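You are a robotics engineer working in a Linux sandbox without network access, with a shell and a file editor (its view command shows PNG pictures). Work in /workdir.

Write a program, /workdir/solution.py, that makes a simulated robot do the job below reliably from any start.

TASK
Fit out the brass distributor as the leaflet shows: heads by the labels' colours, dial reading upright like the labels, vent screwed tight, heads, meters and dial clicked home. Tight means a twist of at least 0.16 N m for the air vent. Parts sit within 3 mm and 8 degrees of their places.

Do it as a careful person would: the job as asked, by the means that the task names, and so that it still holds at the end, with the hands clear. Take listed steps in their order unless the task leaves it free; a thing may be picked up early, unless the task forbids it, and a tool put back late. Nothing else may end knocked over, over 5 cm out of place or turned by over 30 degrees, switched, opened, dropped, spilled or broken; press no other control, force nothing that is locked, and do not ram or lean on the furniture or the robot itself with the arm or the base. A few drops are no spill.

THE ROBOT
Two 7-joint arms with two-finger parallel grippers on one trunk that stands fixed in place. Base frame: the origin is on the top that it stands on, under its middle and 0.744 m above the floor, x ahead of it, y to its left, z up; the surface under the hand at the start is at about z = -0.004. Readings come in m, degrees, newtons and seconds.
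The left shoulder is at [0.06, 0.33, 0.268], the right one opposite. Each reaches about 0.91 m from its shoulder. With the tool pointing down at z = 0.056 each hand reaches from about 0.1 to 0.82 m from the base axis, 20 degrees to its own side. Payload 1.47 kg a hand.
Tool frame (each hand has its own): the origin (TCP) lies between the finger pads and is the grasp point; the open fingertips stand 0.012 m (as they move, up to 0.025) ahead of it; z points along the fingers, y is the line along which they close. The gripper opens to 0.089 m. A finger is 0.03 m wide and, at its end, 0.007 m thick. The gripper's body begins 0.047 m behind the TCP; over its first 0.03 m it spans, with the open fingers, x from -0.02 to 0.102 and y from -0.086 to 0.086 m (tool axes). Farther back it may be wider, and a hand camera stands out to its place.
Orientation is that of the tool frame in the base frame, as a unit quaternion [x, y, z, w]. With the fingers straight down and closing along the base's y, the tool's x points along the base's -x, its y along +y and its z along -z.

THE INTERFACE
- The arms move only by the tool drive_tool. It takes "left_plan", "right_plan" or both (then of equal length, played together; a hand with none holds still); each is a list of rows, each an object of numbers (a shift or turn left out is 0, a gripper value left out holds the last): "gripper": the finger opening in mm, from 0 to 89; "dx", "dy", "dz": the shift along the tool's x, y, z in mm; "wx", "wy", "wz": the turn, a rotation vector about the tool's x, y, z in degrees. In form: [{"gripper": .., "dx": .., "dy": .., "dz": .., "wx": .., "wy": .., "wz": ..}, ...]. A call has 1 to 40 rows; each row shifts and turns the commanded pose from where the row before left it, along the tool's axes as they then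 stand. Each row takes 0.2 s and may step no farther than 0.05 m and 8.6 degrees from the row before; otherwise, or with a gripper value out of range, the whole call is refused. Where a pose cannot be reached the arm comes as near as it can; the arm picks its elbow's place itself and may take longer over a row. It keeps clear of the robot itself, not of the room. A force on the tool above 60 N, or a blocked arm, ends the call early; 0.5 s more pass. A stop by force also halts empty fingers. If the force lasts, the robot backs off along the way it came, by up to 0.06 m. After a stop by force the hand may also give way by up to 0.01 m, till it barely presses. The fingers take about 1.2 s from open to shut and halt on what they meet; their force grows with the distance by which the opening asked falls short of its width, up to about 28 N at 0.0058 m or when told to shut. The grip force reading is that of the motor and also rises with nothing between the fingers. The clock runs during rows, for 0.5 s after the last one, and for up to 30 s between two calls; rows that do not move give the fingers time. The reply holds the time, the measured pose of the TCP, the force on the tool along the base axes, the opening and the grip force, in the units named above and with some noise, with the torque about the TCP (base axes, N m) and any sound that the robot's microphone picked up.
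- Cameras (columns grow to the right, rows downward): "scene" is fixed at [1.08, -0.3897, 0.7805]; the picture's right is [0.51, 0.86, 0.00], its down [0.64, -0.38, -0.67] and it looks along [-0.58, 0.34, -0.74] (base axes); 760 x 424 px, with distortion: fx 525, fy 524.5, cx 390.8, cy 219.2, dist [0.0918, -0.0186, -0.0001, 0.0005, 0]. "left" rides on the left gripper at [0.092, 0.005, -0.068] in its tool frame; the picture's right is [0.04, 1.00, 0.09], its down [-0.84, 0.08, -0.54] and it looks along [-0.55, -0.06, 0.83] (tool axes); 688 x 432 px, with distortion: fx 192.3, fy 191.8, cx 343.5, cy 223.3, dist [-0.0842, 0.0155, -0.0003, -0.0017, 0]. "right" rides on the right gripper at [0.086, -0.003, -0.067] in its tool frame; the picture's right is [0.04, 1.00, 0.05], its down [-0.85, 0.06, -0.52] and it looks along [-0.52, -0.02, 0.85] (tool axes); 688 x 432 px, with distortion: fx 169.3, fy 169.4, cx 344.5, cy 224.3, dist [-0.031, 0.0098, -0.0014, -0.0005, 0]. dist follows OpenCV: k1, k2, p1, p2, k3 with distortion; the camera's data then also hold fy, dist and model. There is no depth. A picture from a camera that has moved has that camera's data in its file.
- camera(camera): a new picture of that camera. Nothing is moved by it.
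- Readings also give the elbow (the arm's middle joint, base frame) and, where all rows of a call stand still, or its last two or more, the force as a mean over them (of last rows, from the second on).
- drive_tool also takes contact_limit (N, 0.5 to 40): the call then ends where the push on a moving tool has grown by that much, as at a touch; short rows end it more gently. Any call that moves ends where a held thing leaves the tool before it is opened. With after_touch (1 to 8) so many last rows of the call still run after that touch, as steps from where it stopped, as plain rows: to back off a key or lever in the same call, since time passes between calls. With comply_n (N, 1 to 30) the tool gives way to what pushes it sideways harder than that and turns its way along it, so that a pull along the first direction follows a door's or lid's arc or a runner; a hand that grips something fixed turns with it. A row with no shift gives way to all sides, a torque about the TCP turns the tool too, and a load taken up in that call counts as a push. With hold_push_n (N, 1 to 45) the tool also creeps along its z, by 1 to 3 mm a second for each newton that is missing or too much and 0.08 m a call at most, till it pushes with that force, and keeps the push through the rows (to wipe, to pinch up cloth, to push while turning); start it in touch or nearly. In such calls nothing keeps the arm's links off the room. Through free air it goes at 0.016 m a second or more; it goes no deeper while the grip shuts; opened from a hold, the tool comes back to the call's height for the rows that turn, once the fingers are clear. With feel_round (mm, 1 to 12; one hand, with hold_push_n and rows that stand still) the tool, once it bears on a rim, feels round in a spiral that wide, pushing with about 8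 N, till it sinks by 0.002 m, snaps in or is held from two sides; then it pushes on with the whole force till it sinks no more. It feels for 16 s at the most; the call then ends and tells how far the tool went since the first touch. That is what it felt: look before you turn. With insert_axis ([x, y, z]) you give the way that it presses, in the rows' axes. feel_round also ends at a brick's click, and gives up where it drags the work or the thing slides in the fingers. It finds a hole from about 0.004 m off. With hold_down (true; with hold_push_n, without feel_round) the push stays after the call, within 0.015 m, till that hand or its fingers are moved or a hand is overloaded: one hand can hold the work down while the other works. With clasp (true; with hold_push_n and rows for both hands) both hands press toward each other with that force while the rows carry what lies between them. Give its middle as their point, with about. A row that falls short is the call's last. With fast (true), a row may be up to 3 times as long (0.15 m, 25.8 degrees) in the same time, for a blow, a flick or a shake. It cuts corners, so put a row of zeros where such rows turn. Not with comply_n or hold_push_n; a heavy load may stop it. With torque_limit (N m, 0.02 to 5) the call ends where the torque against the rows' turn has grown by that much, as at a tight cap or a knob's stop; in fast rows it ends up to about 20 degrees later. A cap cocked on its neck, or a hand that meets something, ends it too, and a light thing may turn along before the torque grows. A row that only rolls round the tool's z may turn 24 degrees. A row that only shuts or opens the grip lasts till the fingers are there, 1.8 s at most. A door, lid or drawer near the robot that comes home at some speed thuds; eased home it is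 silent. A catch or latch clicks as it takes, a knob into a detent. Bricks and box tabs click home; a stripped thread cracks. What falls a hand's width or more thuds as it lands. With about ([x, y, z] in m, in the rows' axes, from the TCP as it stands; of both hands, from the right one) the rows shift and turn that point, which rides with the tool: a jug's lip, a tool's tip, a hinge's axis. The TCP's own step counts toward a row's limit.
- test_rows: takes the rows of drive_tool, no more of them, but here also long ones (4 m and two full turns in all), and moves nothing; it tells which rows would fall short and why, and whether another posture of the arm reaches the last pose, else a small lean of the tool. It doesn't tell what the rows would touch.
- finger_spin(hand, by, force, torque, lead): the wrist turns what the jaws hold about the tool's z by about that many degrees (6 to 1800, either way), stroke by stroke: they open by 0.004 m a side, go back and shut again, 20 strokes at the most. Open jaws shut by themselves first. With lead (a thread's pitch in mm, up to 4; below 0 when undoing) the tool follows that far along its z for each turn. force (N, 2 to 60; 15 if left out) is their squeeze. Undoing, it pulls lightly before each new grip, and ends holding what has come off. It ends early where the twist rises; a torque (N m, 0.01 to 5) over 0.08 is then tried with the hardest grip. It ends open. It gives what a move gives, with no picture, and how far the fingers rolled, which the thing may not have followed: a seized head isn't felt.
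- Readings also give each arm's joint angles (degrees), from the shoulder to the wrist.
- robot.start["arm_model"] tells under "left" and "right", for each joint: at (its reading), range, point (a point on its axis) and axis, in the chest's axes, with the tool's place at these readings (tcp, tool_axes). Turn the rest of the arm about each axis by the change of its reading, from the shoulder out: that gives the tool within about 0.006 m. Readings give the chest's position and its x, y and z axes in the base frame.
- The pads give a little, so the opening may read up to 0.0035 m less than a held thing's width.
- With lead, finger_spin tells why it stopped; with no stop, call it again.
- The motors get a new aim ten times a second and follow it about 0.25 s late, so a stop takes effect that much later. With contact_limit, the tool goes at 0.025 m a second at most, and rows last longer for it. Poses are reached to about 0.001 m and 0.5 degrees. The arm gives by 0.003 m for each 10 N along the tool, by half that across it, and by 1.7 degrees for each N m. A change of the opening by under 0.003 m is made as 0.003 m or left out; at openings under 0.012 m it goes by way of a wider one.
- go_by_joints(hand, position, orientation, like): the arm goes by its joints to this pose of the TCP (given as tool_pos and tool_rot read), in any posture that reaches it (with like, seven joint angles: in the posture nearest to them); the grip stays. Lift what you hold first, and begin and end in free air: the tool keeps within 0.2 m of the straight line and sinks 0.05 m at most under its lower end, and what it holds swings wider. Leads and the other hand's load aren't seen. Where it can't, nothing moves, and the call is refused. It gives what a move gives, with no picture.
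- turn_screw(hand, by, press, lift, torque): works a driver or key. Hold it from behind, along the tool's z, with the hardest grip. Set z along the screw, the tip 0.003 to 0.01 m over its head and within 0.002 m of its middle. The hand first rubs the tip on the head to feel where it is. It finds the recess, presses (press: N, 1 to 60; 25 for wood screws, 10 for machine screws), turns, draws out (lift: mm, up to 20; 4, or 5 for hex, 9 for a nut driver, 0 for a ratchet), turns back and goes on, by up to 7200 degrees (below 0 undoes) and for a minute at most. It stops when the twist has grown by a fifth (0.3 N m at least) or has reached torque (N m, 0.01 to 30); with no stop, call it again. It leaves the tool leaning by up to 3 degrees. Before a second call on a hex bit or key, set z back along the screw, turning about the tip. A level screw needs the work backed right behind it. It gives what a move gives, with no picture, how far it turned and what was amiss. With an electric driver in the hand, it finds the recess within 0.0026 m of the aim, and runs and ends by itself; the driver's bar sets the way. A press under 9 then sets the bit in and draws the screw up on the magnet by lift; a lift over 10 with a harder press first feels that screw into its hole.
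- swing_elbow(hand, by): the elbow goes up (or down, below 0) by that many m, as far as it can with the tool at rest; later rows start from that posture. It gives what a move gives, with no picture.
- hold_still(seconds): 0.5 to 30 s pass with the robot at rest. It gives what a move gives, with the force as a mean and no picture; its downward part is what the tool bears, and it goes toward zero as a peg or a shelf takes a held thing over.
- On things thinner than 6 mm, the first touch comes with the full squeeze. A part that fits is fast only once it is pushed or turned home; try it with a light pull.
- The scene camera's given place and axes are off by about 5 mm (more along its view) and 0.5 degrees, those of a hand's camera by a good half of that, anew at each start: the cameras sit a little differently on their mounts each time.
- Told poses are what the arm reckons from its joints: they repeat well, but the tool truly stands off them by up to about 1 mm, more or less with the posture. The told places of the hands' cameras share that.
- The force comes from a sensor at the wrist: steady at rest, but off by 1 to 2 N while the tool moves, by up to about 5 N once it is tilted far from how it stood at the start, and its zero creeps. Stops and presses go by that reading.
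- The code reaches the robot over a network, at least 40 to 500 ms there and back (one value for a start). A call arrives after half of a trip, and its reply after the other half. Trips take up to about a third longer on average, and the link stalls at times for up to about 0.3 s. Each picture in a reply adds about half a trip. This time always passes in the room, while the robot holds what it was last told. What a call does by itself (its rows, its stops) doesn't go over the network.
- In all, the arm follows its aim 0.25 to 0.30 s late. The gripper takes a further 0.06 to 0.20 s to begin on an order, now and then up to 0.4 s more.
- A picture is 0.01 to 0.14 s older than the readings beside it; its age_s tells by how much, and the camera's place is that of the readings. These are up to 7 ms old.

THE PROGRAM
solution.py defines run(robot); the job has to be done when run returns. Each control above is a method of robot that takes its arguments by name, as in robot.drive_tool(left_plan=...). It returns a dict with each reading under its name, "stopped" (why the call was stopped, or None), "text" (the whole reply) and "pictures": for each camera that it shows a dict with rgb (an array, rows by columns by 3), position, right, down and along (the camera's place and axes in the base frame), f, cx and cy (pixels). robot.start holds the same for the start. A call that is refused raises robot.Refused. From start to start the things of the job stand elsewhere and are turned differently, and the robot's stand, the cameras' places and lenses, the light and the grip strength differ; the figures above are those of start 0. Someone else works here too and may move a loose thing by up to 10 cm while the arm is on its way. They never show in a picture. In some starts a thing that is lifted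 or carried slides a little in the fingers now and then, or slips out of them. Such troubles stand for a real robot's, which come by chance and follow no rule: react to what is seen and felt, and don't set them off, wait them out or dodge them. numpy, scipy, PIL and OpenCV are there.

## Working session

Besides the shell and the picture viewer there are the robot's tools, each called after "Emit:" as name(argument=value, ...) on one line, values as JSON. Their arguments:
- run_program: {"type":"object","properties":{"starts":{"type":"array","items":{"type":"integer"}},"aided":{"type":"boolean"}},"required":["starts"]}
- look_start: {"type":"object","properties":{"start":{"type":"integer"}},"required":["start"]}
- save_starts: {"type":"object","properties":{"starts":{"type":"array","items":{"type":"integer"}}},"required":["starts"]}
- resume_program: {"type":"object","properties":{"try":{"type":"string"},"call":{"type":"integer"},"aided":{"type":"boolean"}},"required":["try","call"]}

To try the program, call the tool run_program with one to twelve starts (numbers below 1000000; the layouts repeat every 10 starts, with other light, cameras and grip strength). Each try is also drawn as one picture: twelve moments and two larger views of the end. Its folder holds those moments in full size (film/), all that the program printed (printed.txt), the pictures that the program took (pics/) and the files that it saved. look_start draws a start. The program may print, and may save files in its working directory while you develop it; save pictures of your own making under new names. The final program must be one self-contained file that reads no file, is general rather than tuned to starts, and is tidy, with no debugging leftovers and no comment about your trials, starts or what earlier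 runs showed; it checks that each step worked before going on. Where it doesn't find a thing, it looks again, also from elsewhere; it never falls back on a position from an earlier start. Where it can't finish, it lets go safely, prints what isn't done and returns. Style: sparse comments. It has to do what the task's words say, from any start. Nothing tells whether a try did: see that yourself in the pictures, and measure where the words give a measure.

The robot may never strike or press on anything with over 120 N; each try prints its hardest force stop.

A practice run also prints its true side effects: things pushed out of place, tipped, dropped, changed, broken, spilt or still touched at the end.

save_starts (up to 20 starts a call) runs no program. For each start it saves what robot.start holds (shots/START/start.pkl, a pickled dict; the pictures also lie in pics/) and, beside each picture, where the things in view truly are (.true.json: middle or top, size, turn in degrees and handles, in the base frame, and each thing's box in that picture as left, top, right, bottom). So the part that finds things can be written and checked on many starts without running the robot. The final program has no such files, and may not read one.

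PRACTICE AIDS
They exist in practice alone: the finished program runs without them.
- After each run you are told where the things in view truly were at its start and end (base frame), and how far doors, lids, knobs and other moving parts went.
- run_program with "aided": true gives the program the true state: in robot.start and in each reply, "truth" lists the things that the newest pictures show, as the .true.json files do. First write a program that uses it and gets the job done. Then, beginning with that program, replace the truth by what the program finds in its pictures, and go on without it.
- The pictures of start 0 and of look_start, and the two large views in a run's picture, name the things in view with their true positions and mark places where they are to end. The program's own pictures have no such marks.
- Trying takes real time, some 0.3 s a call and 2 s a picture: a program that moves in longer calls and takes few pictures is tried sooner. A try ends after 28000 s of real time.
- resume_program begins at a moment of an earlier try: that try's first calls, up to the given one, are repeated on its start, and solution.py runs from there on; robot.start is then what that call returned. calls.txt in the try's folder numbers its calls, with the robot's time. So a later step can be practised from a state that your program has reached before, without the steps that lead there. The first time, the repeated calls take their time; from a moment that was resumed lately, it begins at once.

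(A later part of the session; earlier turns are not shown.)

View /workdir/v/a.png

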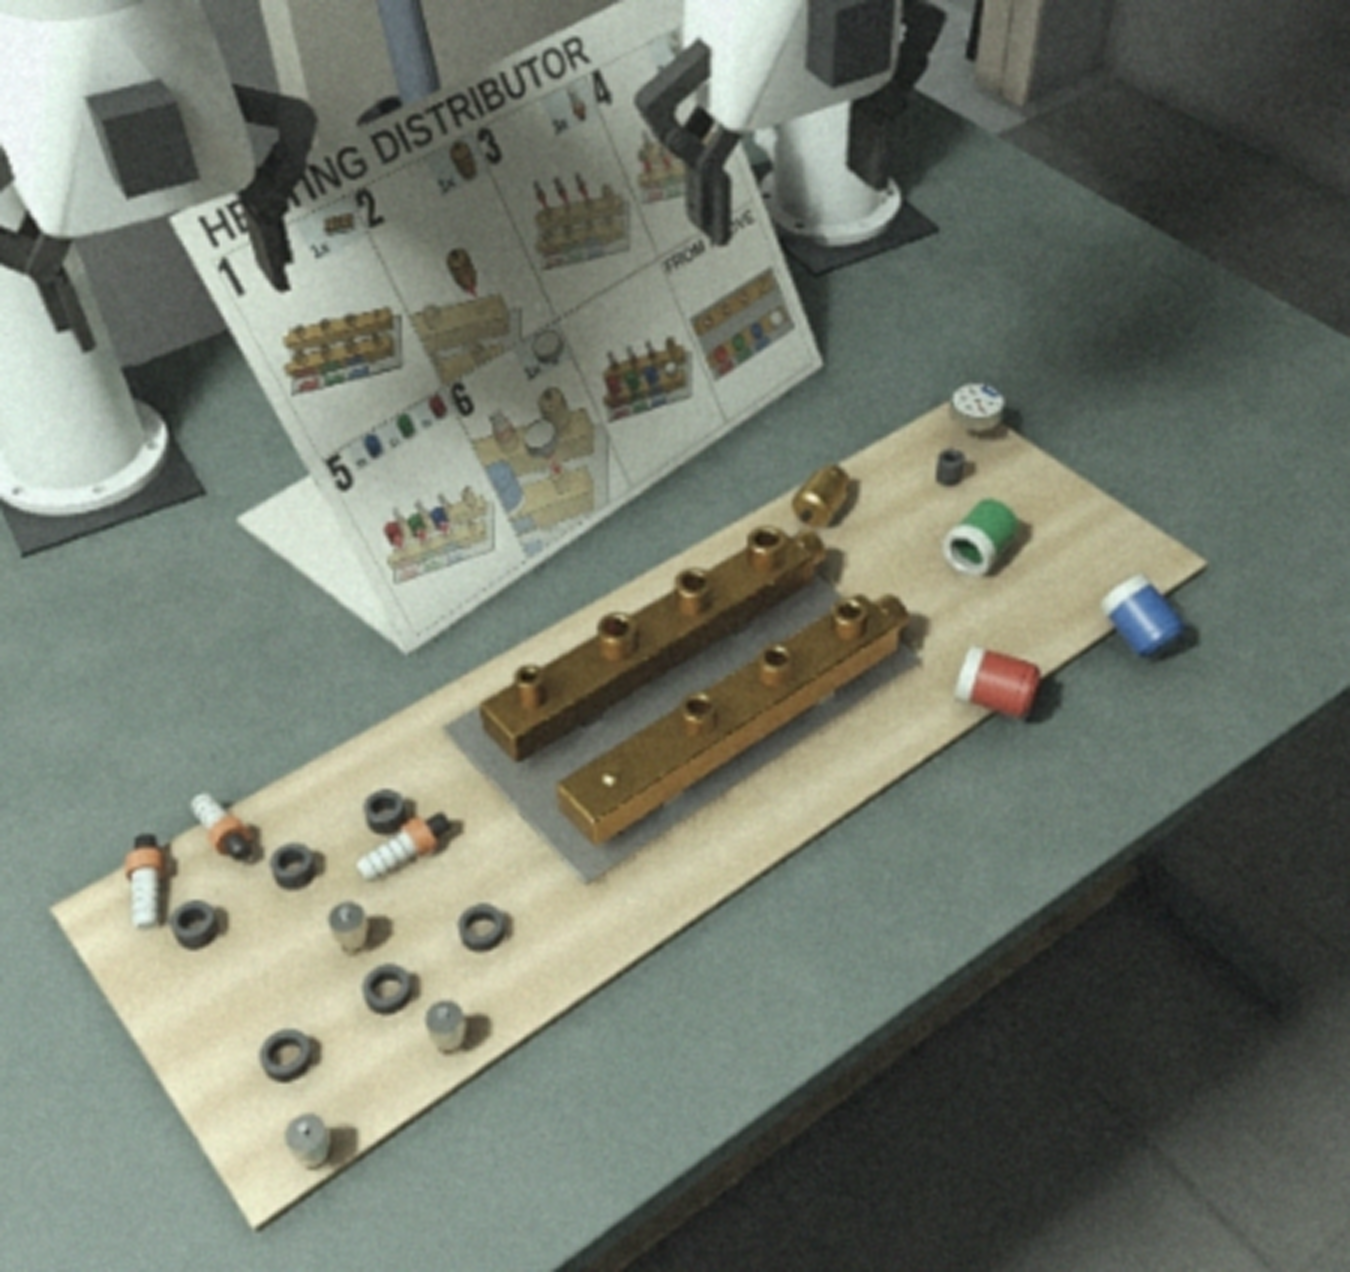

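```bash
cd /workdir; python3 -c "
import cv2,numpy as np
for nm,ss in (('a',[1,2,3,4,5,6]),('b',[7,8,9,10,12,13]),('c',[14,15,16,17,18,19])):
    im=[cv2.imread(f'shots/{s}/pics/000_scene.png') for s in ss]
    print([i.shape for i in im])
    im=[cv2.resize(i,(950,530),interpolation=cv2.INTER_CUBIC) for i in im]
    cv2.imwrite(f'v/{nm}.png',np.vstack([np.hstack(im[i:i+2]) for i in (0,2,4)]))
import pickle
for s in range(20):
    if s==11: continue
    d=pickle.load(open(f'shots/{s}/start.pkl','rb'))
    print(s,d['left_tool_pos'],d['right_tool_pos'],d['chest position'],[(c,round(p['f']),p['rgb'].shape[:2]) for c,p in d['pictures'].items()],d['pictures']['scene']['position'],d['pictures']['scene']['along'])
"
python3 -c "
import json,glob
for s in range(12,20):
    t=json.load(open(f'shots/{s}/pics/000_scene.true.json'))
    print(s)
    for x in t['things']: print('  ',x['name'],x['centre'],x['size'],x['yaw'],x['tilt'])
"
```

```text
[(424, 760, 3), (424, 760, 3), (424, 760, 3), (424, 760, 3), (424, 760, 3), (424, 760, 3)]
[(424, 760, 3), (424, 760, 3), (424, 760, 3), (424, 760, 3), (424, 760, 3), (424, 760, 3)]
[(424, 760, 3), (424, 760, 3), (424, 760, 3), (424, 760, 3), (424, 760, 3), (424, 760, 3)]
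0 [0.4618, 0.022, 0.3261] [0.3698, -0.2773, 0.316] [0.0001, 0.0, 0.2679] [('scene', 525, (424, 760)), ('right', 169, (432, 688)), ('left', 192, (432, 688))] [ 1.08   -0.3897  0.7805] [-0.5782  0.3437 -0.74  ]
1 [0.424, 0.1851, 0.2866] [0.434, -0.1607, 0.2663] [-0.0, -0.0, 0.268] [('scene', 543, (424, 760)), ('right', 242, (432, 688)), ('left', 227, (432, 688))] [ 1.0375 -0.3151  0.9072] [-0.4164  0.3809 -0.8256]
2 [0.4169, 0.1999, 0.292] [0.3709, -0.1253, 0.3713] [0.0, 0.0001, 0.268] [('scene', 527, (424, 760)), ('right', 166, (432, 688)), ('left', 230, (432, 688))] [ 0.9009 -0.3722  0.8411] [-0.3876  0.4612 -0.7982]
3 [0.4585, 0.0649, 0.2361] [0.484, -0.3294, 0.2631] [-0.0002, -0.0, 0.2678] [('scene', 416, (424, 760)), ('right', 179, (432, 688)), ('left', 257, (432, 688))] [0.8851 0.5368 0.7549] [-0.3706 -0.5639 -0.7381]
4 [0.3936, 0.5512, 0.2958] [0.5495, -0.3304, 0.2957] [0.0001, 0.0, 0.268] [('scene', 569, (424, 760)), ('right', 208, (432, 688)), ('left', 191, (432, 688))] [1.3605 0.5349 1.0593] [-0.6483 -0.3257 -0.6882]
5 [0.3867, 0.0609, 0.3208] [0.3839, -0.3224, 0.3117] [-0.0001, 0.0001, 0.2679] [('scene', 504, (424, 760)), ('right', 188, (432, 688)), ('left', 216, (432, 688))] [ 1.174  -0.5422  0.7217] [-0.607   0.456  -0.6508]
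6 [0.4135, 0.2092, 0.2857] [0.3704, -0.1296, 0.3481] [0.0, 0.0001, 0.268] [('scene', 455, (424, 760)), ('right', 191, (432, 688)), ('left', 206, (432, 688))] [ 0.7555 -0.6652  0.6476] [-0.2031  0.7433 -0.6374]
7 [0.4388, 0.2174, 0.3084] [0.4217, -0.1889, 0.2905] [-0.0001, -0.0, 0.2678] [('scene', 423, (424, 760)), ('right', 185, (432, 688)), ('left', 224, (432, 688))] [0.7403 0.7288 0.7296] [-0.1876 -0.6914 -0.6977]
8 [0.3879, 0.2515, 0.2941] [0.5497, -0.3303, 0.295] [0.0002, -0.0, 0.2679] [('scene', 457, (424, 760)), ('right', 196, (432, 688)), ('left', 196, (432, 688))] [ 0.9638 -0.3189  0.8606] [-0.464   0.3901 -0.7953]
9 [0.3902, 0.0321, 0.327] [0.2775, -0.2756, 0.2665] [0.0001, 0.0, 0.2679] [('scene', 403, (424, 760)), ('right', 222, (432, 688)), ('left', 232, (432, 688))] [0.9519 0.4389 0.7889] [-0.4363 -0.5193 -0.7348]
10 [0.4625, 0.0194, 0.3597] [0.512, -0.3599, 0.273] [-0.0001, 0.0001, 0.2681] [('scene', 586, (424, 760)), ('right', 206, (432, 688)), ('left', 179, (432, 688))] [ 1.2583 -0.7689  0.8677] [-0.5625  0.5562 -0.6117]
12 [0.3734, 0.1195, 0.3056] [0.4116, -0.2113, 0.2677] [-0.0001, -0.0001, 0.2677] [('scene', 563, (424, 760)), ('right', 207, (432, 688)), ('left', 202, (432, 688))] [1.0125 0.6931 1.1129] [-0.3486 -0.494  -0.7965]
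13 [0.3832, 0.0794, 0.3126] [0.3887, -0.2518, 0.305] [-0.0, 0.0001, 0.2679] [('scene', 412, (424, 760)), ('right', 171, (432, 688)), ('left', 193, (432, 688))] [0.9345 0.5344 0.7278] [-0.4203 -0.5737 -0.703 ]
14 [0.4883, 0.0797, 0.3601] [0.6654, -0.3302, 0.2161] [-0.0001, 0.0002, 0.268] [('scene', 412, (424, 760)), ('right', 206, (432, 688)), ('left', 196, (432, 688))] [1.0434 0.2427 0.851 ] [-0.5524 -0.2603 -0.7919]
15 [0.5433, 0.0362, 0.2649] [0.3777, -0.3488, 0.3175] [0.0001, 0.0, 0.2681] [('scene', 420, (424, 760)), ('right', 200, (432, 688)), ('left', 203, (432, 688))] [ 1.0659 -0.4211  0.89  ] [-0.441   0.3071 -0.8433]
16 [0.3755, 0.1108, 0.3017] [0.3527, -0.1711, 0.3283] [-0.0, 0.0001, 0.2678] [('scene', 405, (424, 760)), ('right', 187, (432, 688)), ('left', 187, (432, 688))] [0.7215 0.6892 0.7627] [-0.1481 -0.6625 -0.7343]
17 [0.4272, 0.1774, 0.2898] [0.4348, -0.1588, 0.3013] [-0.0001, -0.0001, 0.268] [('scene', 430, (424, 760)), ('right', 187, (432, 688)), ('left', 186, (432, 688))] [ 0.8413 -0.5481  0.7398] [-0.3113  0.6206 -0.7197]
18 [0.347, 0.1815, 0.3622] [0.5493, -0.3306, 0.2154] [-0.0001, 0.0, 0.2679] [('scene', 468, (424, 760)), ('right', 194, (432, 688)), ('left', 168, (432, 688))] [ 0.9095 -0.3826  0.8603] [-0.3815  0.4858 -0.7864]
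19 [0.4628, 0.0034, 0.2962] [0.3487, -0.3044, 0.3525] [-0.0001, -0.0002, 0.2681] [('scene', 570, (424, 760)), ('right', 194, (432, 688)), ('left', 220, (432, 688))] [ 1.0132 -0.6206  0.7476] [-0.5272  0.5174 -0.6741]
12
   brass distributor [0.471, 0.072, 0.037] [0.276, 0.155, 0.064] -178.0 1
   valve insert [0.481, -0.184, 0.024] [0.02, 0.02, 0.036] -62.0 0
   valve insert [0.472, -0.118, 0.024] [0.02, 0.02, 0.036] -94.0 0
   valve insert [0.459, -0.243, 0.024] [0.02, 0.02, 0.036] -4.0 0
   red valve head [0.626, 0.183, 0.021] [0.036, 0.036, 0.046] 1.0 75
   flow meter [0.38, -0.127, 0.016] [0.021, 0.021, 0.058] 10.0 96
   green valve head [0.54, 0.324, 0.024] [0.036, 0.036, 0.046] -91.0 90
   flow meter [0.421, -0.155, 0.037] [0.021, 0.021, 0.058] 87.0 0
   blue valve head [0.67, 0.388, 0.015] [0.036, 0.036, 0.046] 1.0 90
   flow meter [0.412, -0.239, 0.016] [0.021, 0.021, 0.058] 108.0 96
   air vent [0.441, 0.266, 0.021] [0.03, 0.03, 0.051] -57.0 90
   temperature dial [0.444, 0.39, 0.024] [0.04, 0.04, 0.032] 87.0 0
   distributor leaflet [0.194, 0.049, 0.13] [0.42, 0.193, 0.265] 84.0 0
   distributor parts board [0.486, 0.093, 0.012] [0.74, 0.243, 0.029] 87.0 0
13
   brass distributor [0.503, -0.034, 0.033] [0.286, 0.16, 0.067] -171.0 0
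   valve insert [0.618, -0.252, 0.0] [0.021, 0.021, 0.037] -94.0 82
   valve insert [0.422, -0.331, 0.018] [0.021, 0.021, 0.037] 70.0 0
   valve insert [0.425, -0.404, 0.009] [0.021, 0.021, 0.037] -180.0 0
   red valve head [0.649, 0.175, 0.018] [0.037, 0.037, 0.048] 154.0 90
   flow meter [0.44, -0.176, 0.009] [0.022, 0.022, 0.06] -33.0 96
   green valve head [0.579, 0.228, 0.018] [0.037, 0.037, 0.048] 39.0 90
   flow meter [0.38, -0.184, 0.01] [0.022, 0.022, 0.06] 172.0 96
   blue valve head [0.752, 0.251, 0.009] [0.037, 0.037, 0.048] -67.0 90
   flow meter [0.38, -0.268, 0.009] [0.022, 0.022, 0.06] -133.0 96
   air vent [0.488, 0.173, 0.015] [0.031, 0.031, 0.053] 23.0 90
   temperature dial [0.513, 0.351, 0.016] [0.041, 0.041, 0.033] 82.0 0
   distributor leaflet [0.195, 0.045, 0.123] [0.42, 0.193, 0.265] 84.0 0
   distributor parts board [0.501, 0.001, 0.006] [0.768, 0.252, 0.031] 81.0 0
14
   brass distributor [0.497, 0.021, 0.041] [0.29, 0.162, 0.068] 118.0 0
   valve insert [0.337, -0.351, 0.026] [0.021, 0.021, 0.038] 145.0 0
   valve insert [0.369, -0.196, 0.026] [0.021, 0.021, 0.038] -2.0 0
   valve insert [0.373, -0.327, 0.026] [0.021, 0.021, 0.038] -133.0 0
   red valve head [0.658, 0.063, 0.026] [0.038, 0.038, 0.049] -122.0 90
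   flow meter [0.288, -0.149, 0.018] [0.022, 0.022, 0.061] -13.0 96
   green valve head [0.709, 0.144, 0.026] [0.038, 0.038, 0.049] 86.0 90
   flow meter [0.268, -0.219, 0.018] [0.022, 0.022, 0.061] -133.0 96
   blue valve head [0.819, 0.107, 0.017] [0.038, 0.038, 0.049] 81.0 89
   flow meter [0.209, -0.224, 0.018] [0.022, 0.022, 0.061] 12.0 96
   air vent [0.567, 0.203, 0.034] [0.032, 0.032, 0.054] 52.0 0
   temperature dial [0.664, 0.295, 0.024] [0.042, 0.042, 0.034] 138.0 0
   distributor parts board [0.479, -0.006, 0.014] [0.776, 0.255, 0.031] 52.0 0
   distributor leaflet [0.256, 0.254, 0.131] [0.42, 0.193, 0.265] 57.0 0
15
   brass distributor [0.517, -0.116, 0.031] [0.277, 0.155, 0.065] 176.0 0
   valve insert [0.661, -0.314, 0.017] [0.02, 0.02, 0.036] -156.0 0
   valve insert [0.589, -0.413, 0.017] [0.02, 0.02, 0.036] 61.0 0
   valve insert [0.665, -0.482, 0.008] [0.02, 0.02, 0.036] 59.0 0
   red valve head [0.504, 0.083, 0.017] [0.036, 0.036, 0.047] -74.0 90
   flow meter [0.492, -0.262, 0.009] [0.021, 0.021, 0.058] 110.0 96
   green valve head [0.493, 0.199, 0.017] [0.036, 0.036, 0.047] -158.0 90
   flow meter [0.456, -0.312, 0.008] [0.021, 0.021, 0.058] 49.0 96
   blue valve head [0.615, 0.253, 0.013] [0.036, 0.036, 0.047] 3.0 180
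   flow meter [0.547, -0.453, 0.008] [0.021, 0.021, 0.058] -64.0 96
   air vent [0.412, 0.11, 0.014] [0.03, 0.03, 0.051] 54.0 90
   temperature dial [0.378, 0.221, 0.015] [0.04, 0.04, 0.032] -38.0 0
   distributor parts board [0.516, -0.096, 0.005] [0.743, 0.244, 0.03] 100.0 0
   distributor leaflet [0.222, -0.162, 0.123] [0.42, 0.193, 0.265] 103.0 0
16
   brass distributor [0.487, 0.04, 0.032] [0.276, 0.155, 0.064] -167.0 1
   valve insert [0.584, -0.316, 0.002] [0.02, 0.02, 0.036] 1.0 82
   valve insert [0.591, -0.225, 0.019] [0.02, 0.02, 0.036] -100.0 0
   valve insert [0.633, -0.206, 0.019] [0.02, 0.02, 0.036] 90.0 0
   red valve head [0.52, 0.194, 0.019] [0.036, 0.036, 0.046] 66.0 90
   flow meter [0.466, -0.101, 0.032] [0.021, 0.021, 0.058] 89.0 0
   green valve head [0.537, 0.299, 0.019] [0.036, 0.036, 0.046] -35.0 90
   flow meter [0.455, -0.134, 0.011] [0.021, 0.021, 0.058] -28.0 96
   blue valve head [0.586, 0.418, 0.024] [0.036, 0.036, 0.046] 89.0 0
   flow meter [0.427, -0.204, 0.011] [0.021, 0.021, 0.058] -132.0 96
   air vent [0.427, 0.199, 0.016] [0.03, 0.03, 0.051] -54.0 90
   temperature dial [0.47, 0.289, 0.017] [0.04, 0.04, 0.032] -128.0 0
   distributor leaflet [0.184, -0.015, 0.125] [0.42, 0.193, 0.265] 91.0 0
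   distributor parts board [0.522, 0.087, 0.007] [0.74, 0.243, 0.029] 89.0 0
17
   brass distributor [0.473, 0.046, 0.033] [0.289, 0.162, 0.068] -179.0 1
   valve insert [0.67, -0.287, 0.02] [0.021, 0.021, 0.038] -36.0 0
   valve insert [0.624, -0.235, 0.02] [0.021, 0.021, 0.038] -135.0 0
   valve insert [0.632, -0.149, 0.02] [0.021, 0.021, 0.038] 176.0 0
   red valve head [0.532, 0.212, 0.02] [0.038, 0.038, 0.049] 75.0 90
   flow meter [0.431, -0.123, 0.011] [0.022, 0.022, 0.061] 10.0 96
   green valve head [0.498, 0.331, 0.02] [0.038, 0.038, 0.049] 7.0 90
   flow meter [0.454, -0.213, 0.011] [0.022, 0.022, 0.061] 11.0 96
   blue valve head [0.514, 0.429, 0.02] [0.038, 0.038, 0.049] -59.0 90
   flow meter [0.477, -0.277, 0.011] [0.022, 0.022, 0.061] 42.0 96
   air vent [0.385, 0.261, 0.017] [0.032, 0.032, 0.054] 33.0 90
   temperature dial [0.369, 0.334, 0.018] [0.042, 0.042, 0.034] 175.0 0
   distributor parts board [0.498, 0.071, 0.007] [0.776, 0.255, 0.031] 99.0 0
   distributor leaflet [0.17, -0.027, 0.125] [0.42, 0.193, 0.265] 105.0 0
18
   brass distributor [0.456, 0.094, 0.034] [0.274, 0.154, 0.064] 175.0 0
   valve insert [0.572, -0.157, 0.019] [0.02, 0.02, 0.036] 167.0 0
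   valve insert [0.679, -0.191, 0.002] [0.02, 0.02, 0.036] -88.0 82
   valve insert [0.577, -0.044, 0.019] [0.02, 0.02, 0.036] -170.0 0
   red valve head [0.55, 0.271, 0.011] [0.036, 0.036, 0.046] 17.0 90
   flow meter [0.428, -0.065, 0.011] [0.021, 0.021, 0.058] 84.0 96
   green valve head [0.438, 0.372, 0.025] [0.036, 0.036, 0.046] 104.0 0
   flow meter [0.422, -0.114, 0.011] [0.021, 0.021, 0.058] 23.0 96
   blue valve head [0.49, 0.419, 0.019] [0.036, 0.036, 0.046] -54.0 88
   flow meter [0.501, -0.221, 0.011] [0.021, 0.021, 0.058] -7.0 96
   air vent [0.331, 0.298, 0.016] [0.03, 0.03, 0.051] -26.0 90
   temperature dial [0.286, 0.375, 0.014] [0.04, 0.04, 0.032] 84.0 52
   distributor leaflet [0.196, 0.013, 0.126] [0.42, 0.193, 0.265] 103.0 0
   distributor parts board [0.447, 0.102, 0.008] [0.736, 0.241, 0.029] 104.0 0
19
   brass distributor [0.468, -0.122, 0.039] [0.283, 0.159, 0.066] 154.0 0
   valve insert [0.617, -0.332, 0.024] [0.02, 0.02, 0.037] 177.0 0
   valve insert [0.615, -0.381, 0.024] [0.02, 0.02, 0.037] 141.0 0
   valve insert [0.509, -0.285, 0.024] [0.02, 0.02, 0.037] 63.0 0
   red valve head [0.538, 0.083, 0.024] [0.037, 0.037, 0.048] -58.0 90
   flow meter [0.419, -0.323, 0.016] [0.021, 0.021, 0.059] 70.0 96
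   green valve head [0.502, 0.153, 0.024] [0.037, 0.037, 0.048] 171.0 90
   flow meter [0.415, -0.363, 0.016] [0.021, 0.021, 0.059] -113.0 96
   blue valve head [0.638, 0.292, 0.016] [0.037, 0.037, 0.048] 19.0 90
   flow meter [0.438, -0.467, 0.016] [0.021, 0.021, 0.059] 171.0 96
   air vent [0.397, 0.122, 0.021] [0.031, 0.031, 0.053] -123.0 90
   temperature dial [0.411, 0.246, 0.022] [0.041, 0.041, 0.033] -19.0 0
   distributor parts board [0.495, -0.105, 0.012] [0.759, 0.249, 0.03] 91.0 0
   distributor leaflet [0.17, 0.001, 0.13] [0.42, 0.193, 0.265] 91.0 0
```

View /workdir/v/a.png

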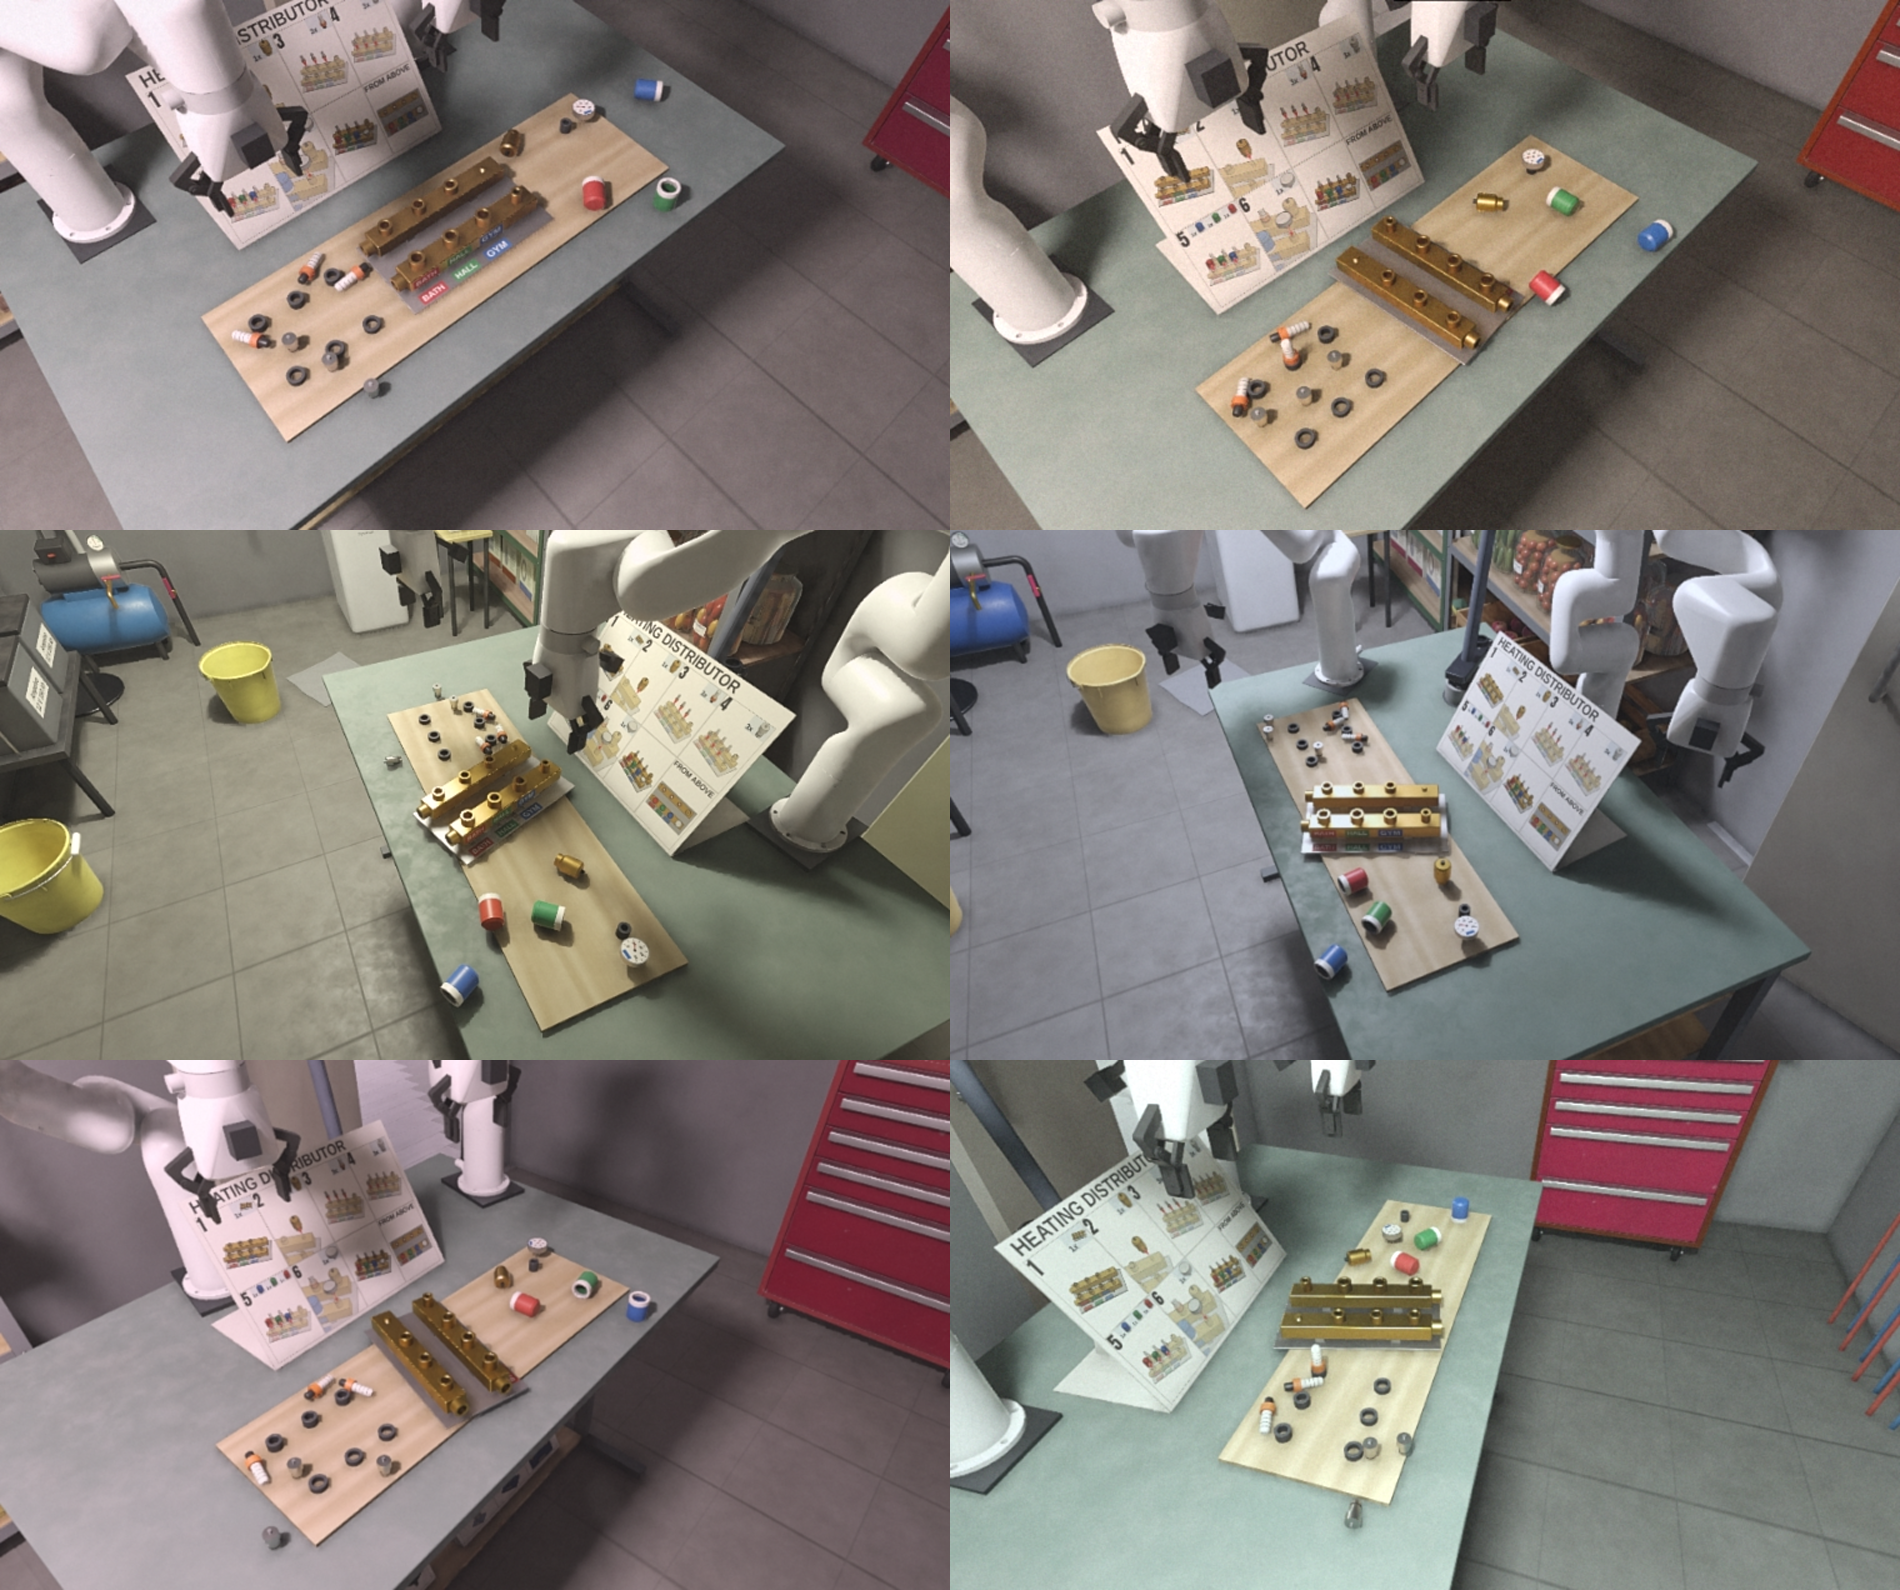

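View /workdir/v/b.png

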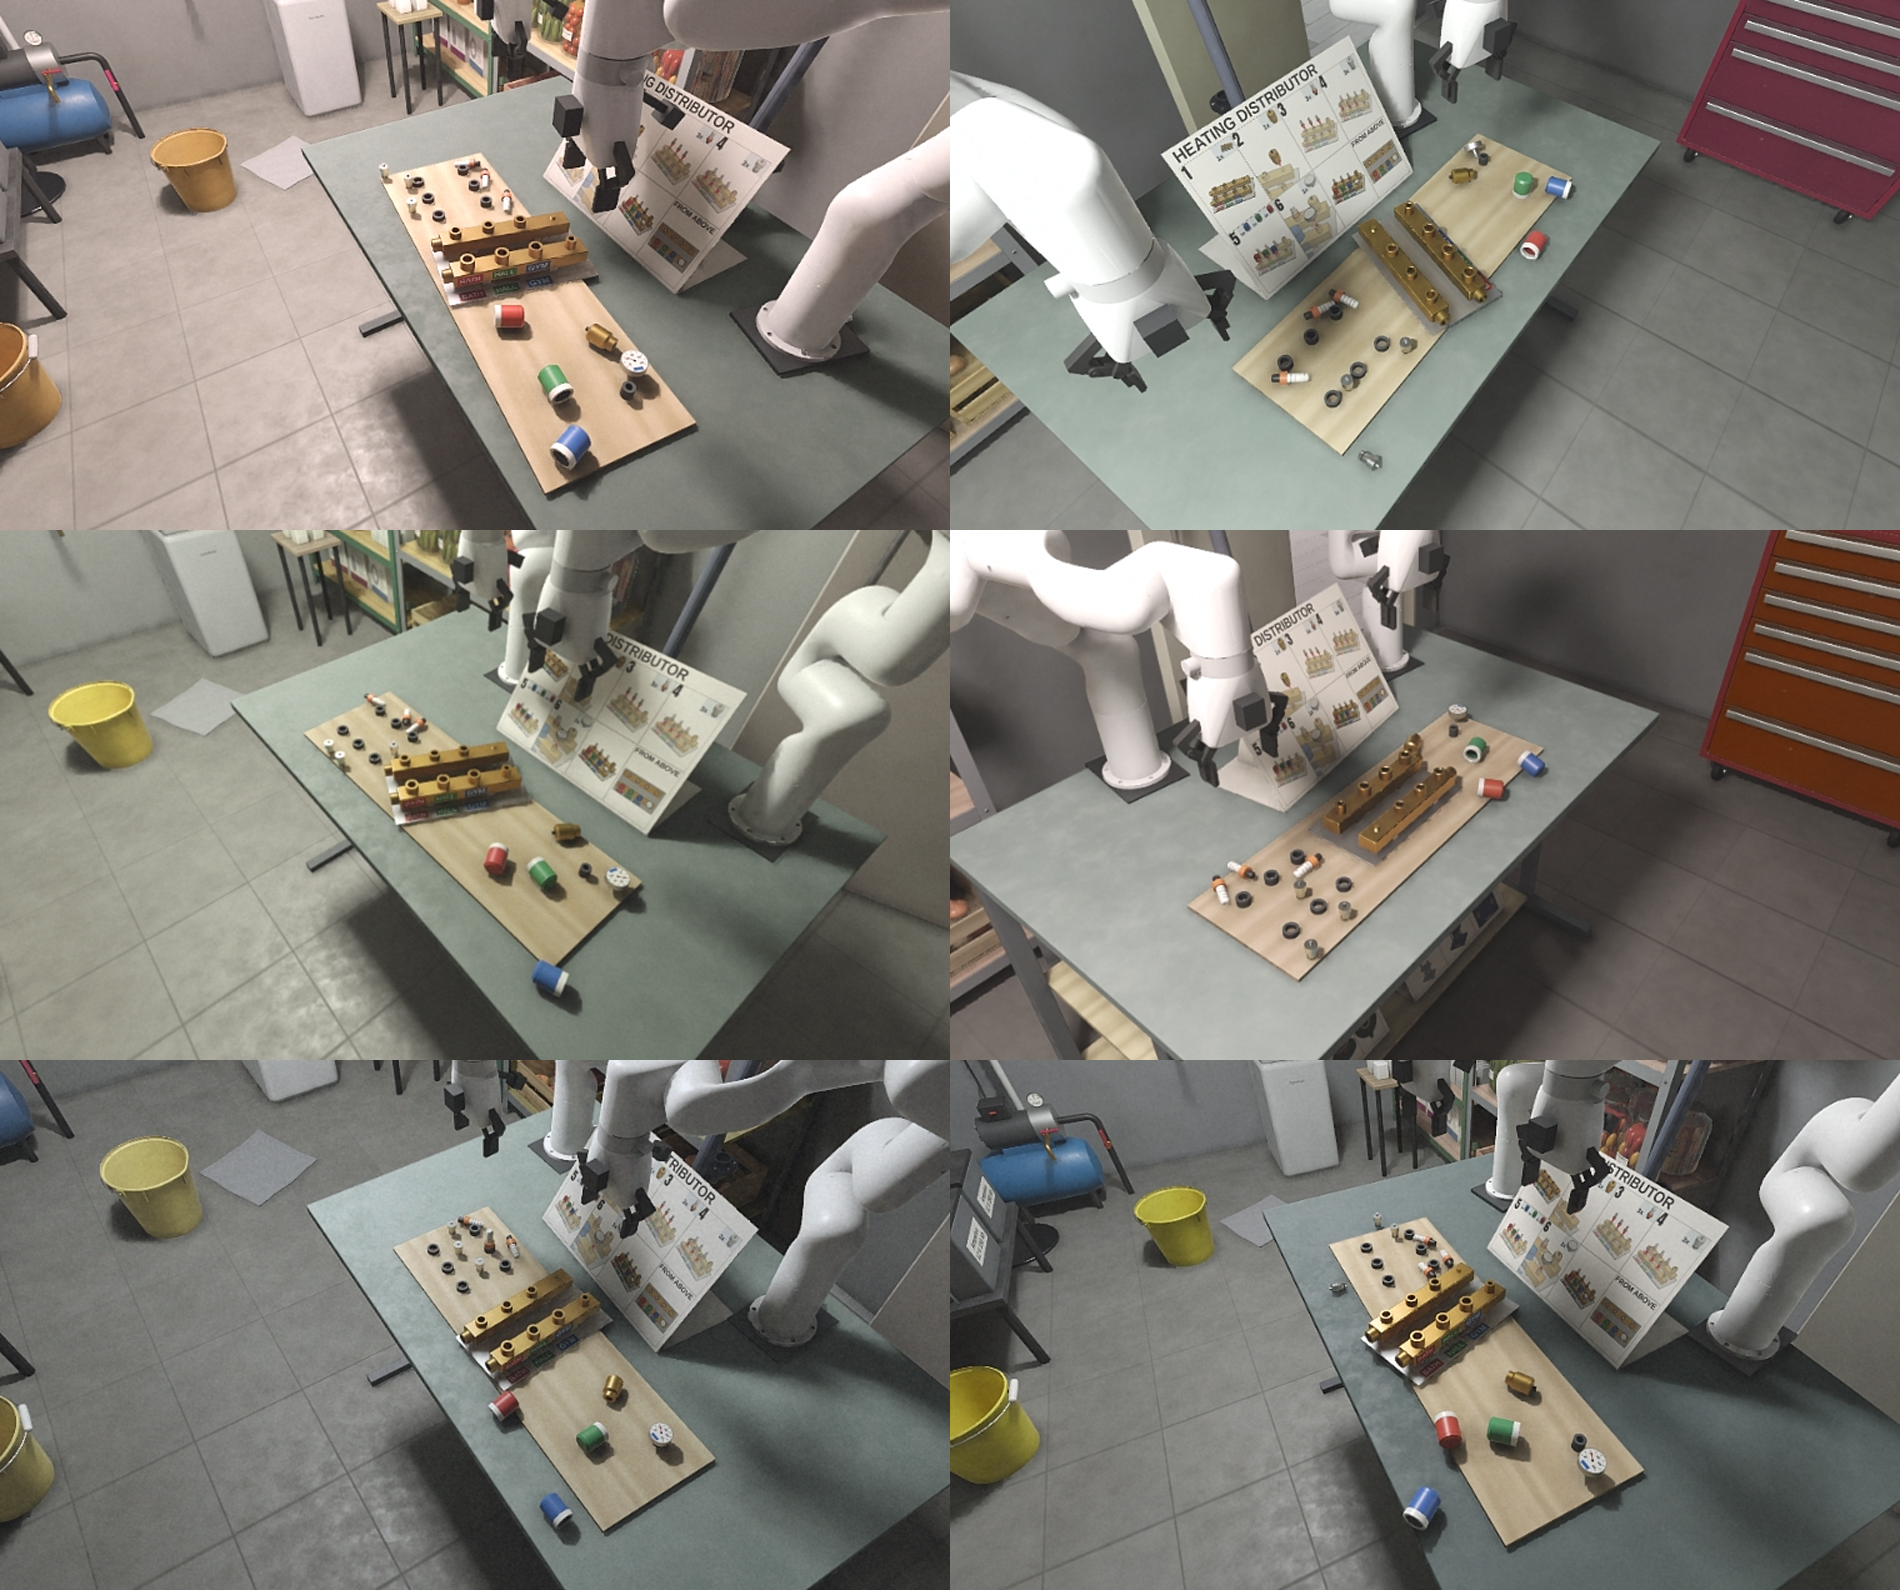

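View /workdir/v/c.png

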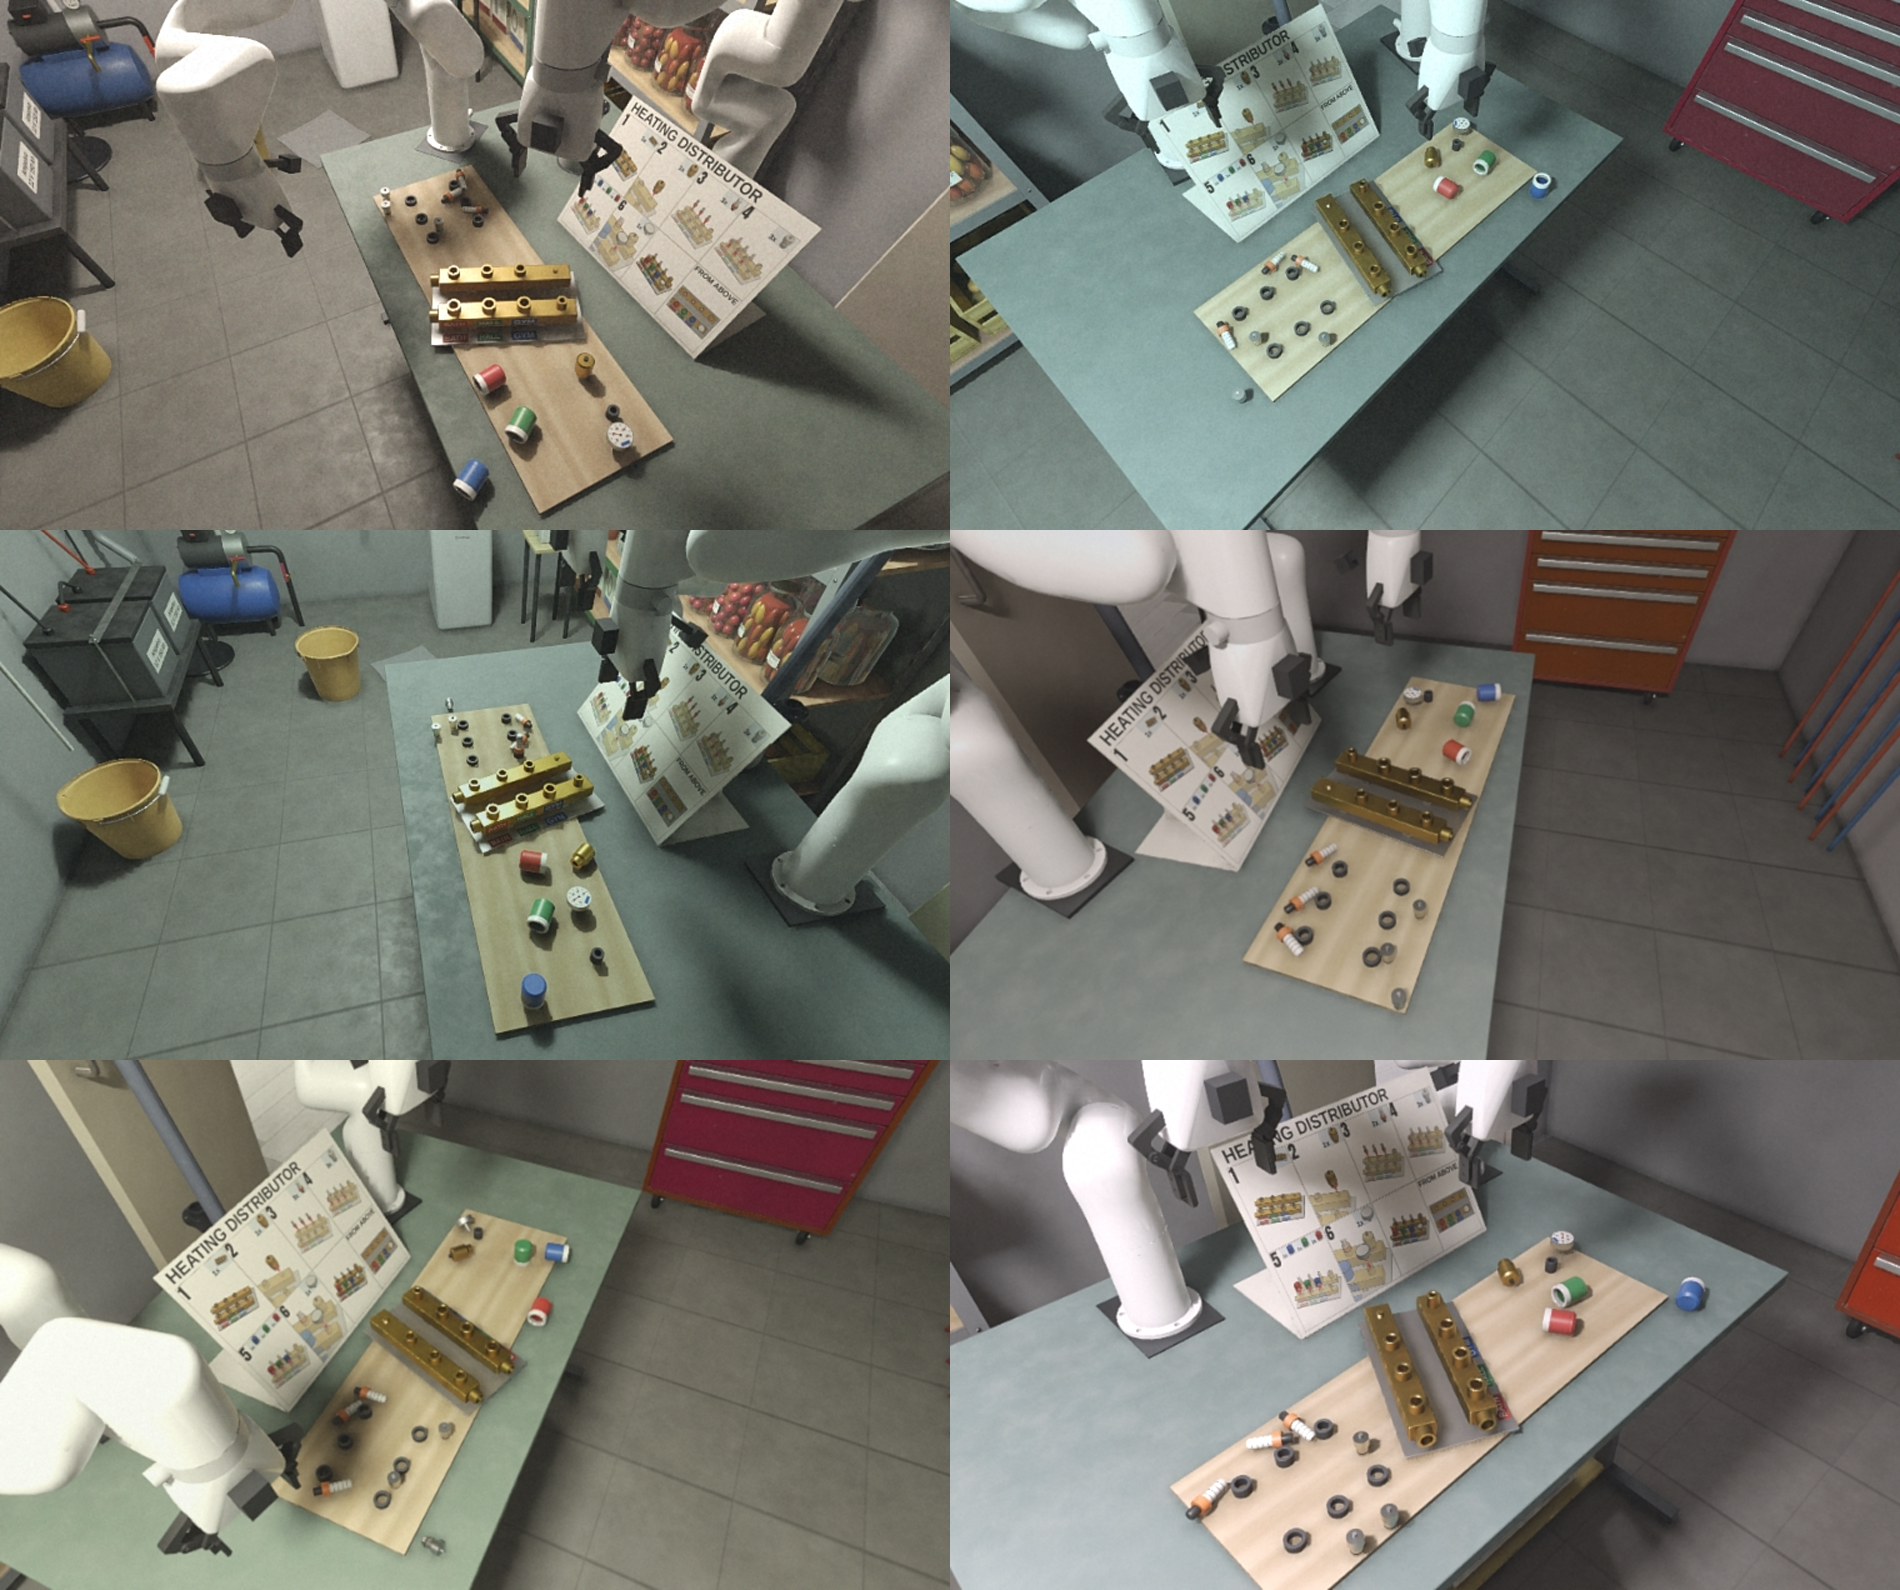

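```bash
cd /workdir; cat > solution.py <<'EOF'
import numpy as np, pickle, json
from scipy.spatial.transform import Rotation as Rot, Slerp

def run(robot):
    st={'r':robot.start}
    print([m for m in dir(robot) if not m.startswith('_')])
    print(json.dumps(robot.start.get('truth')))
    def pose(h):
        r=st['r']; return np.array(r[h+'_tool_pos']), Rot.from_quat(r[h+'_tool_rot']).as_matrix()
    def move(h,p,R,g=None):
        p0,R0=pose(h); p=np.array(p)
        rv=Rot.from_matrix(R0.T@R).as_rotvec()
        n=int(max(np.linalg.norm(p-p0)/0.04,np.degrees(np.linalg.norm(rv))/8))+1
        rows=[];Rc=R0
        for i in range(n):
            d=Rc.T@(p-p0)/n*1000; w=np.degrees(rv)/n
            rows.append(dict(dx=d[0],dy=d[1],dz=d[2],wx=w[0],wy=w[1],wz=w[2]))
            if g is not None: rows[-1]['gripper']=g
            Rc=Rc@Rot.from_rotvec(rv/n).as_matrix()
        st['r']=robot.drive_tool(**{h+'_plan':rows})
        print(st['r']['text'], list(st['r'].keys()), list(st['r']['pictures']))
    def down(yaw,pitch=0):
        return (Rot.from_euler('z',yaw,degrees=True)*Rot.from_quat([0,1,0,0])*Rot.from_euler('y',pitch,degrees=True)).as_matrix()
    def cam(h):
        r=robot.camera(camera=h); print('CAM',r['text'],list(r.keys()))
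    move('right',[0.5,-0.33,0.12],down(0)); cam('right')
    move('right',[0.56,-0.32,0.07],down(0)); cam('right')
    move('right',[0.46,-0.38,0.05],down(0)); cam('right')
    move('right',[0.45,-0.45,0.25],down(0),20); cam('right')
    move('left',[0.5,-0.06,0.14],down(0)); cam('left')
    move('left',[0.55,-0.06,0.14],down(0,30)); cam('left')
    move('left',[0.5,0.17,0.08],down(0)); cam('left')
    move('left',[0.42,0.24,0.06],down(-90)); cam('left')
    move('left',[0.40,0.11,0.06],down(-90)); cam('left')
    move('left',[0.42,0.10,0.25],down(-90)); 
    move('left',[0.40,0.06,0.22],down(-165,-20)); cam('left'); cam('scene')
    move('left',[0.33,0.09,0.20],down(-165,-30)); cam('left')
    move('left',[0.37,-0.08,0.20],down(-165,-30)); cam('left'); cam('scene')
    r=robot.test_rows(left_plan=[dict(dz=-100),dict(wz=170),dict(dx=700)]); print(r)
EOF
```

```text
(no output)
```

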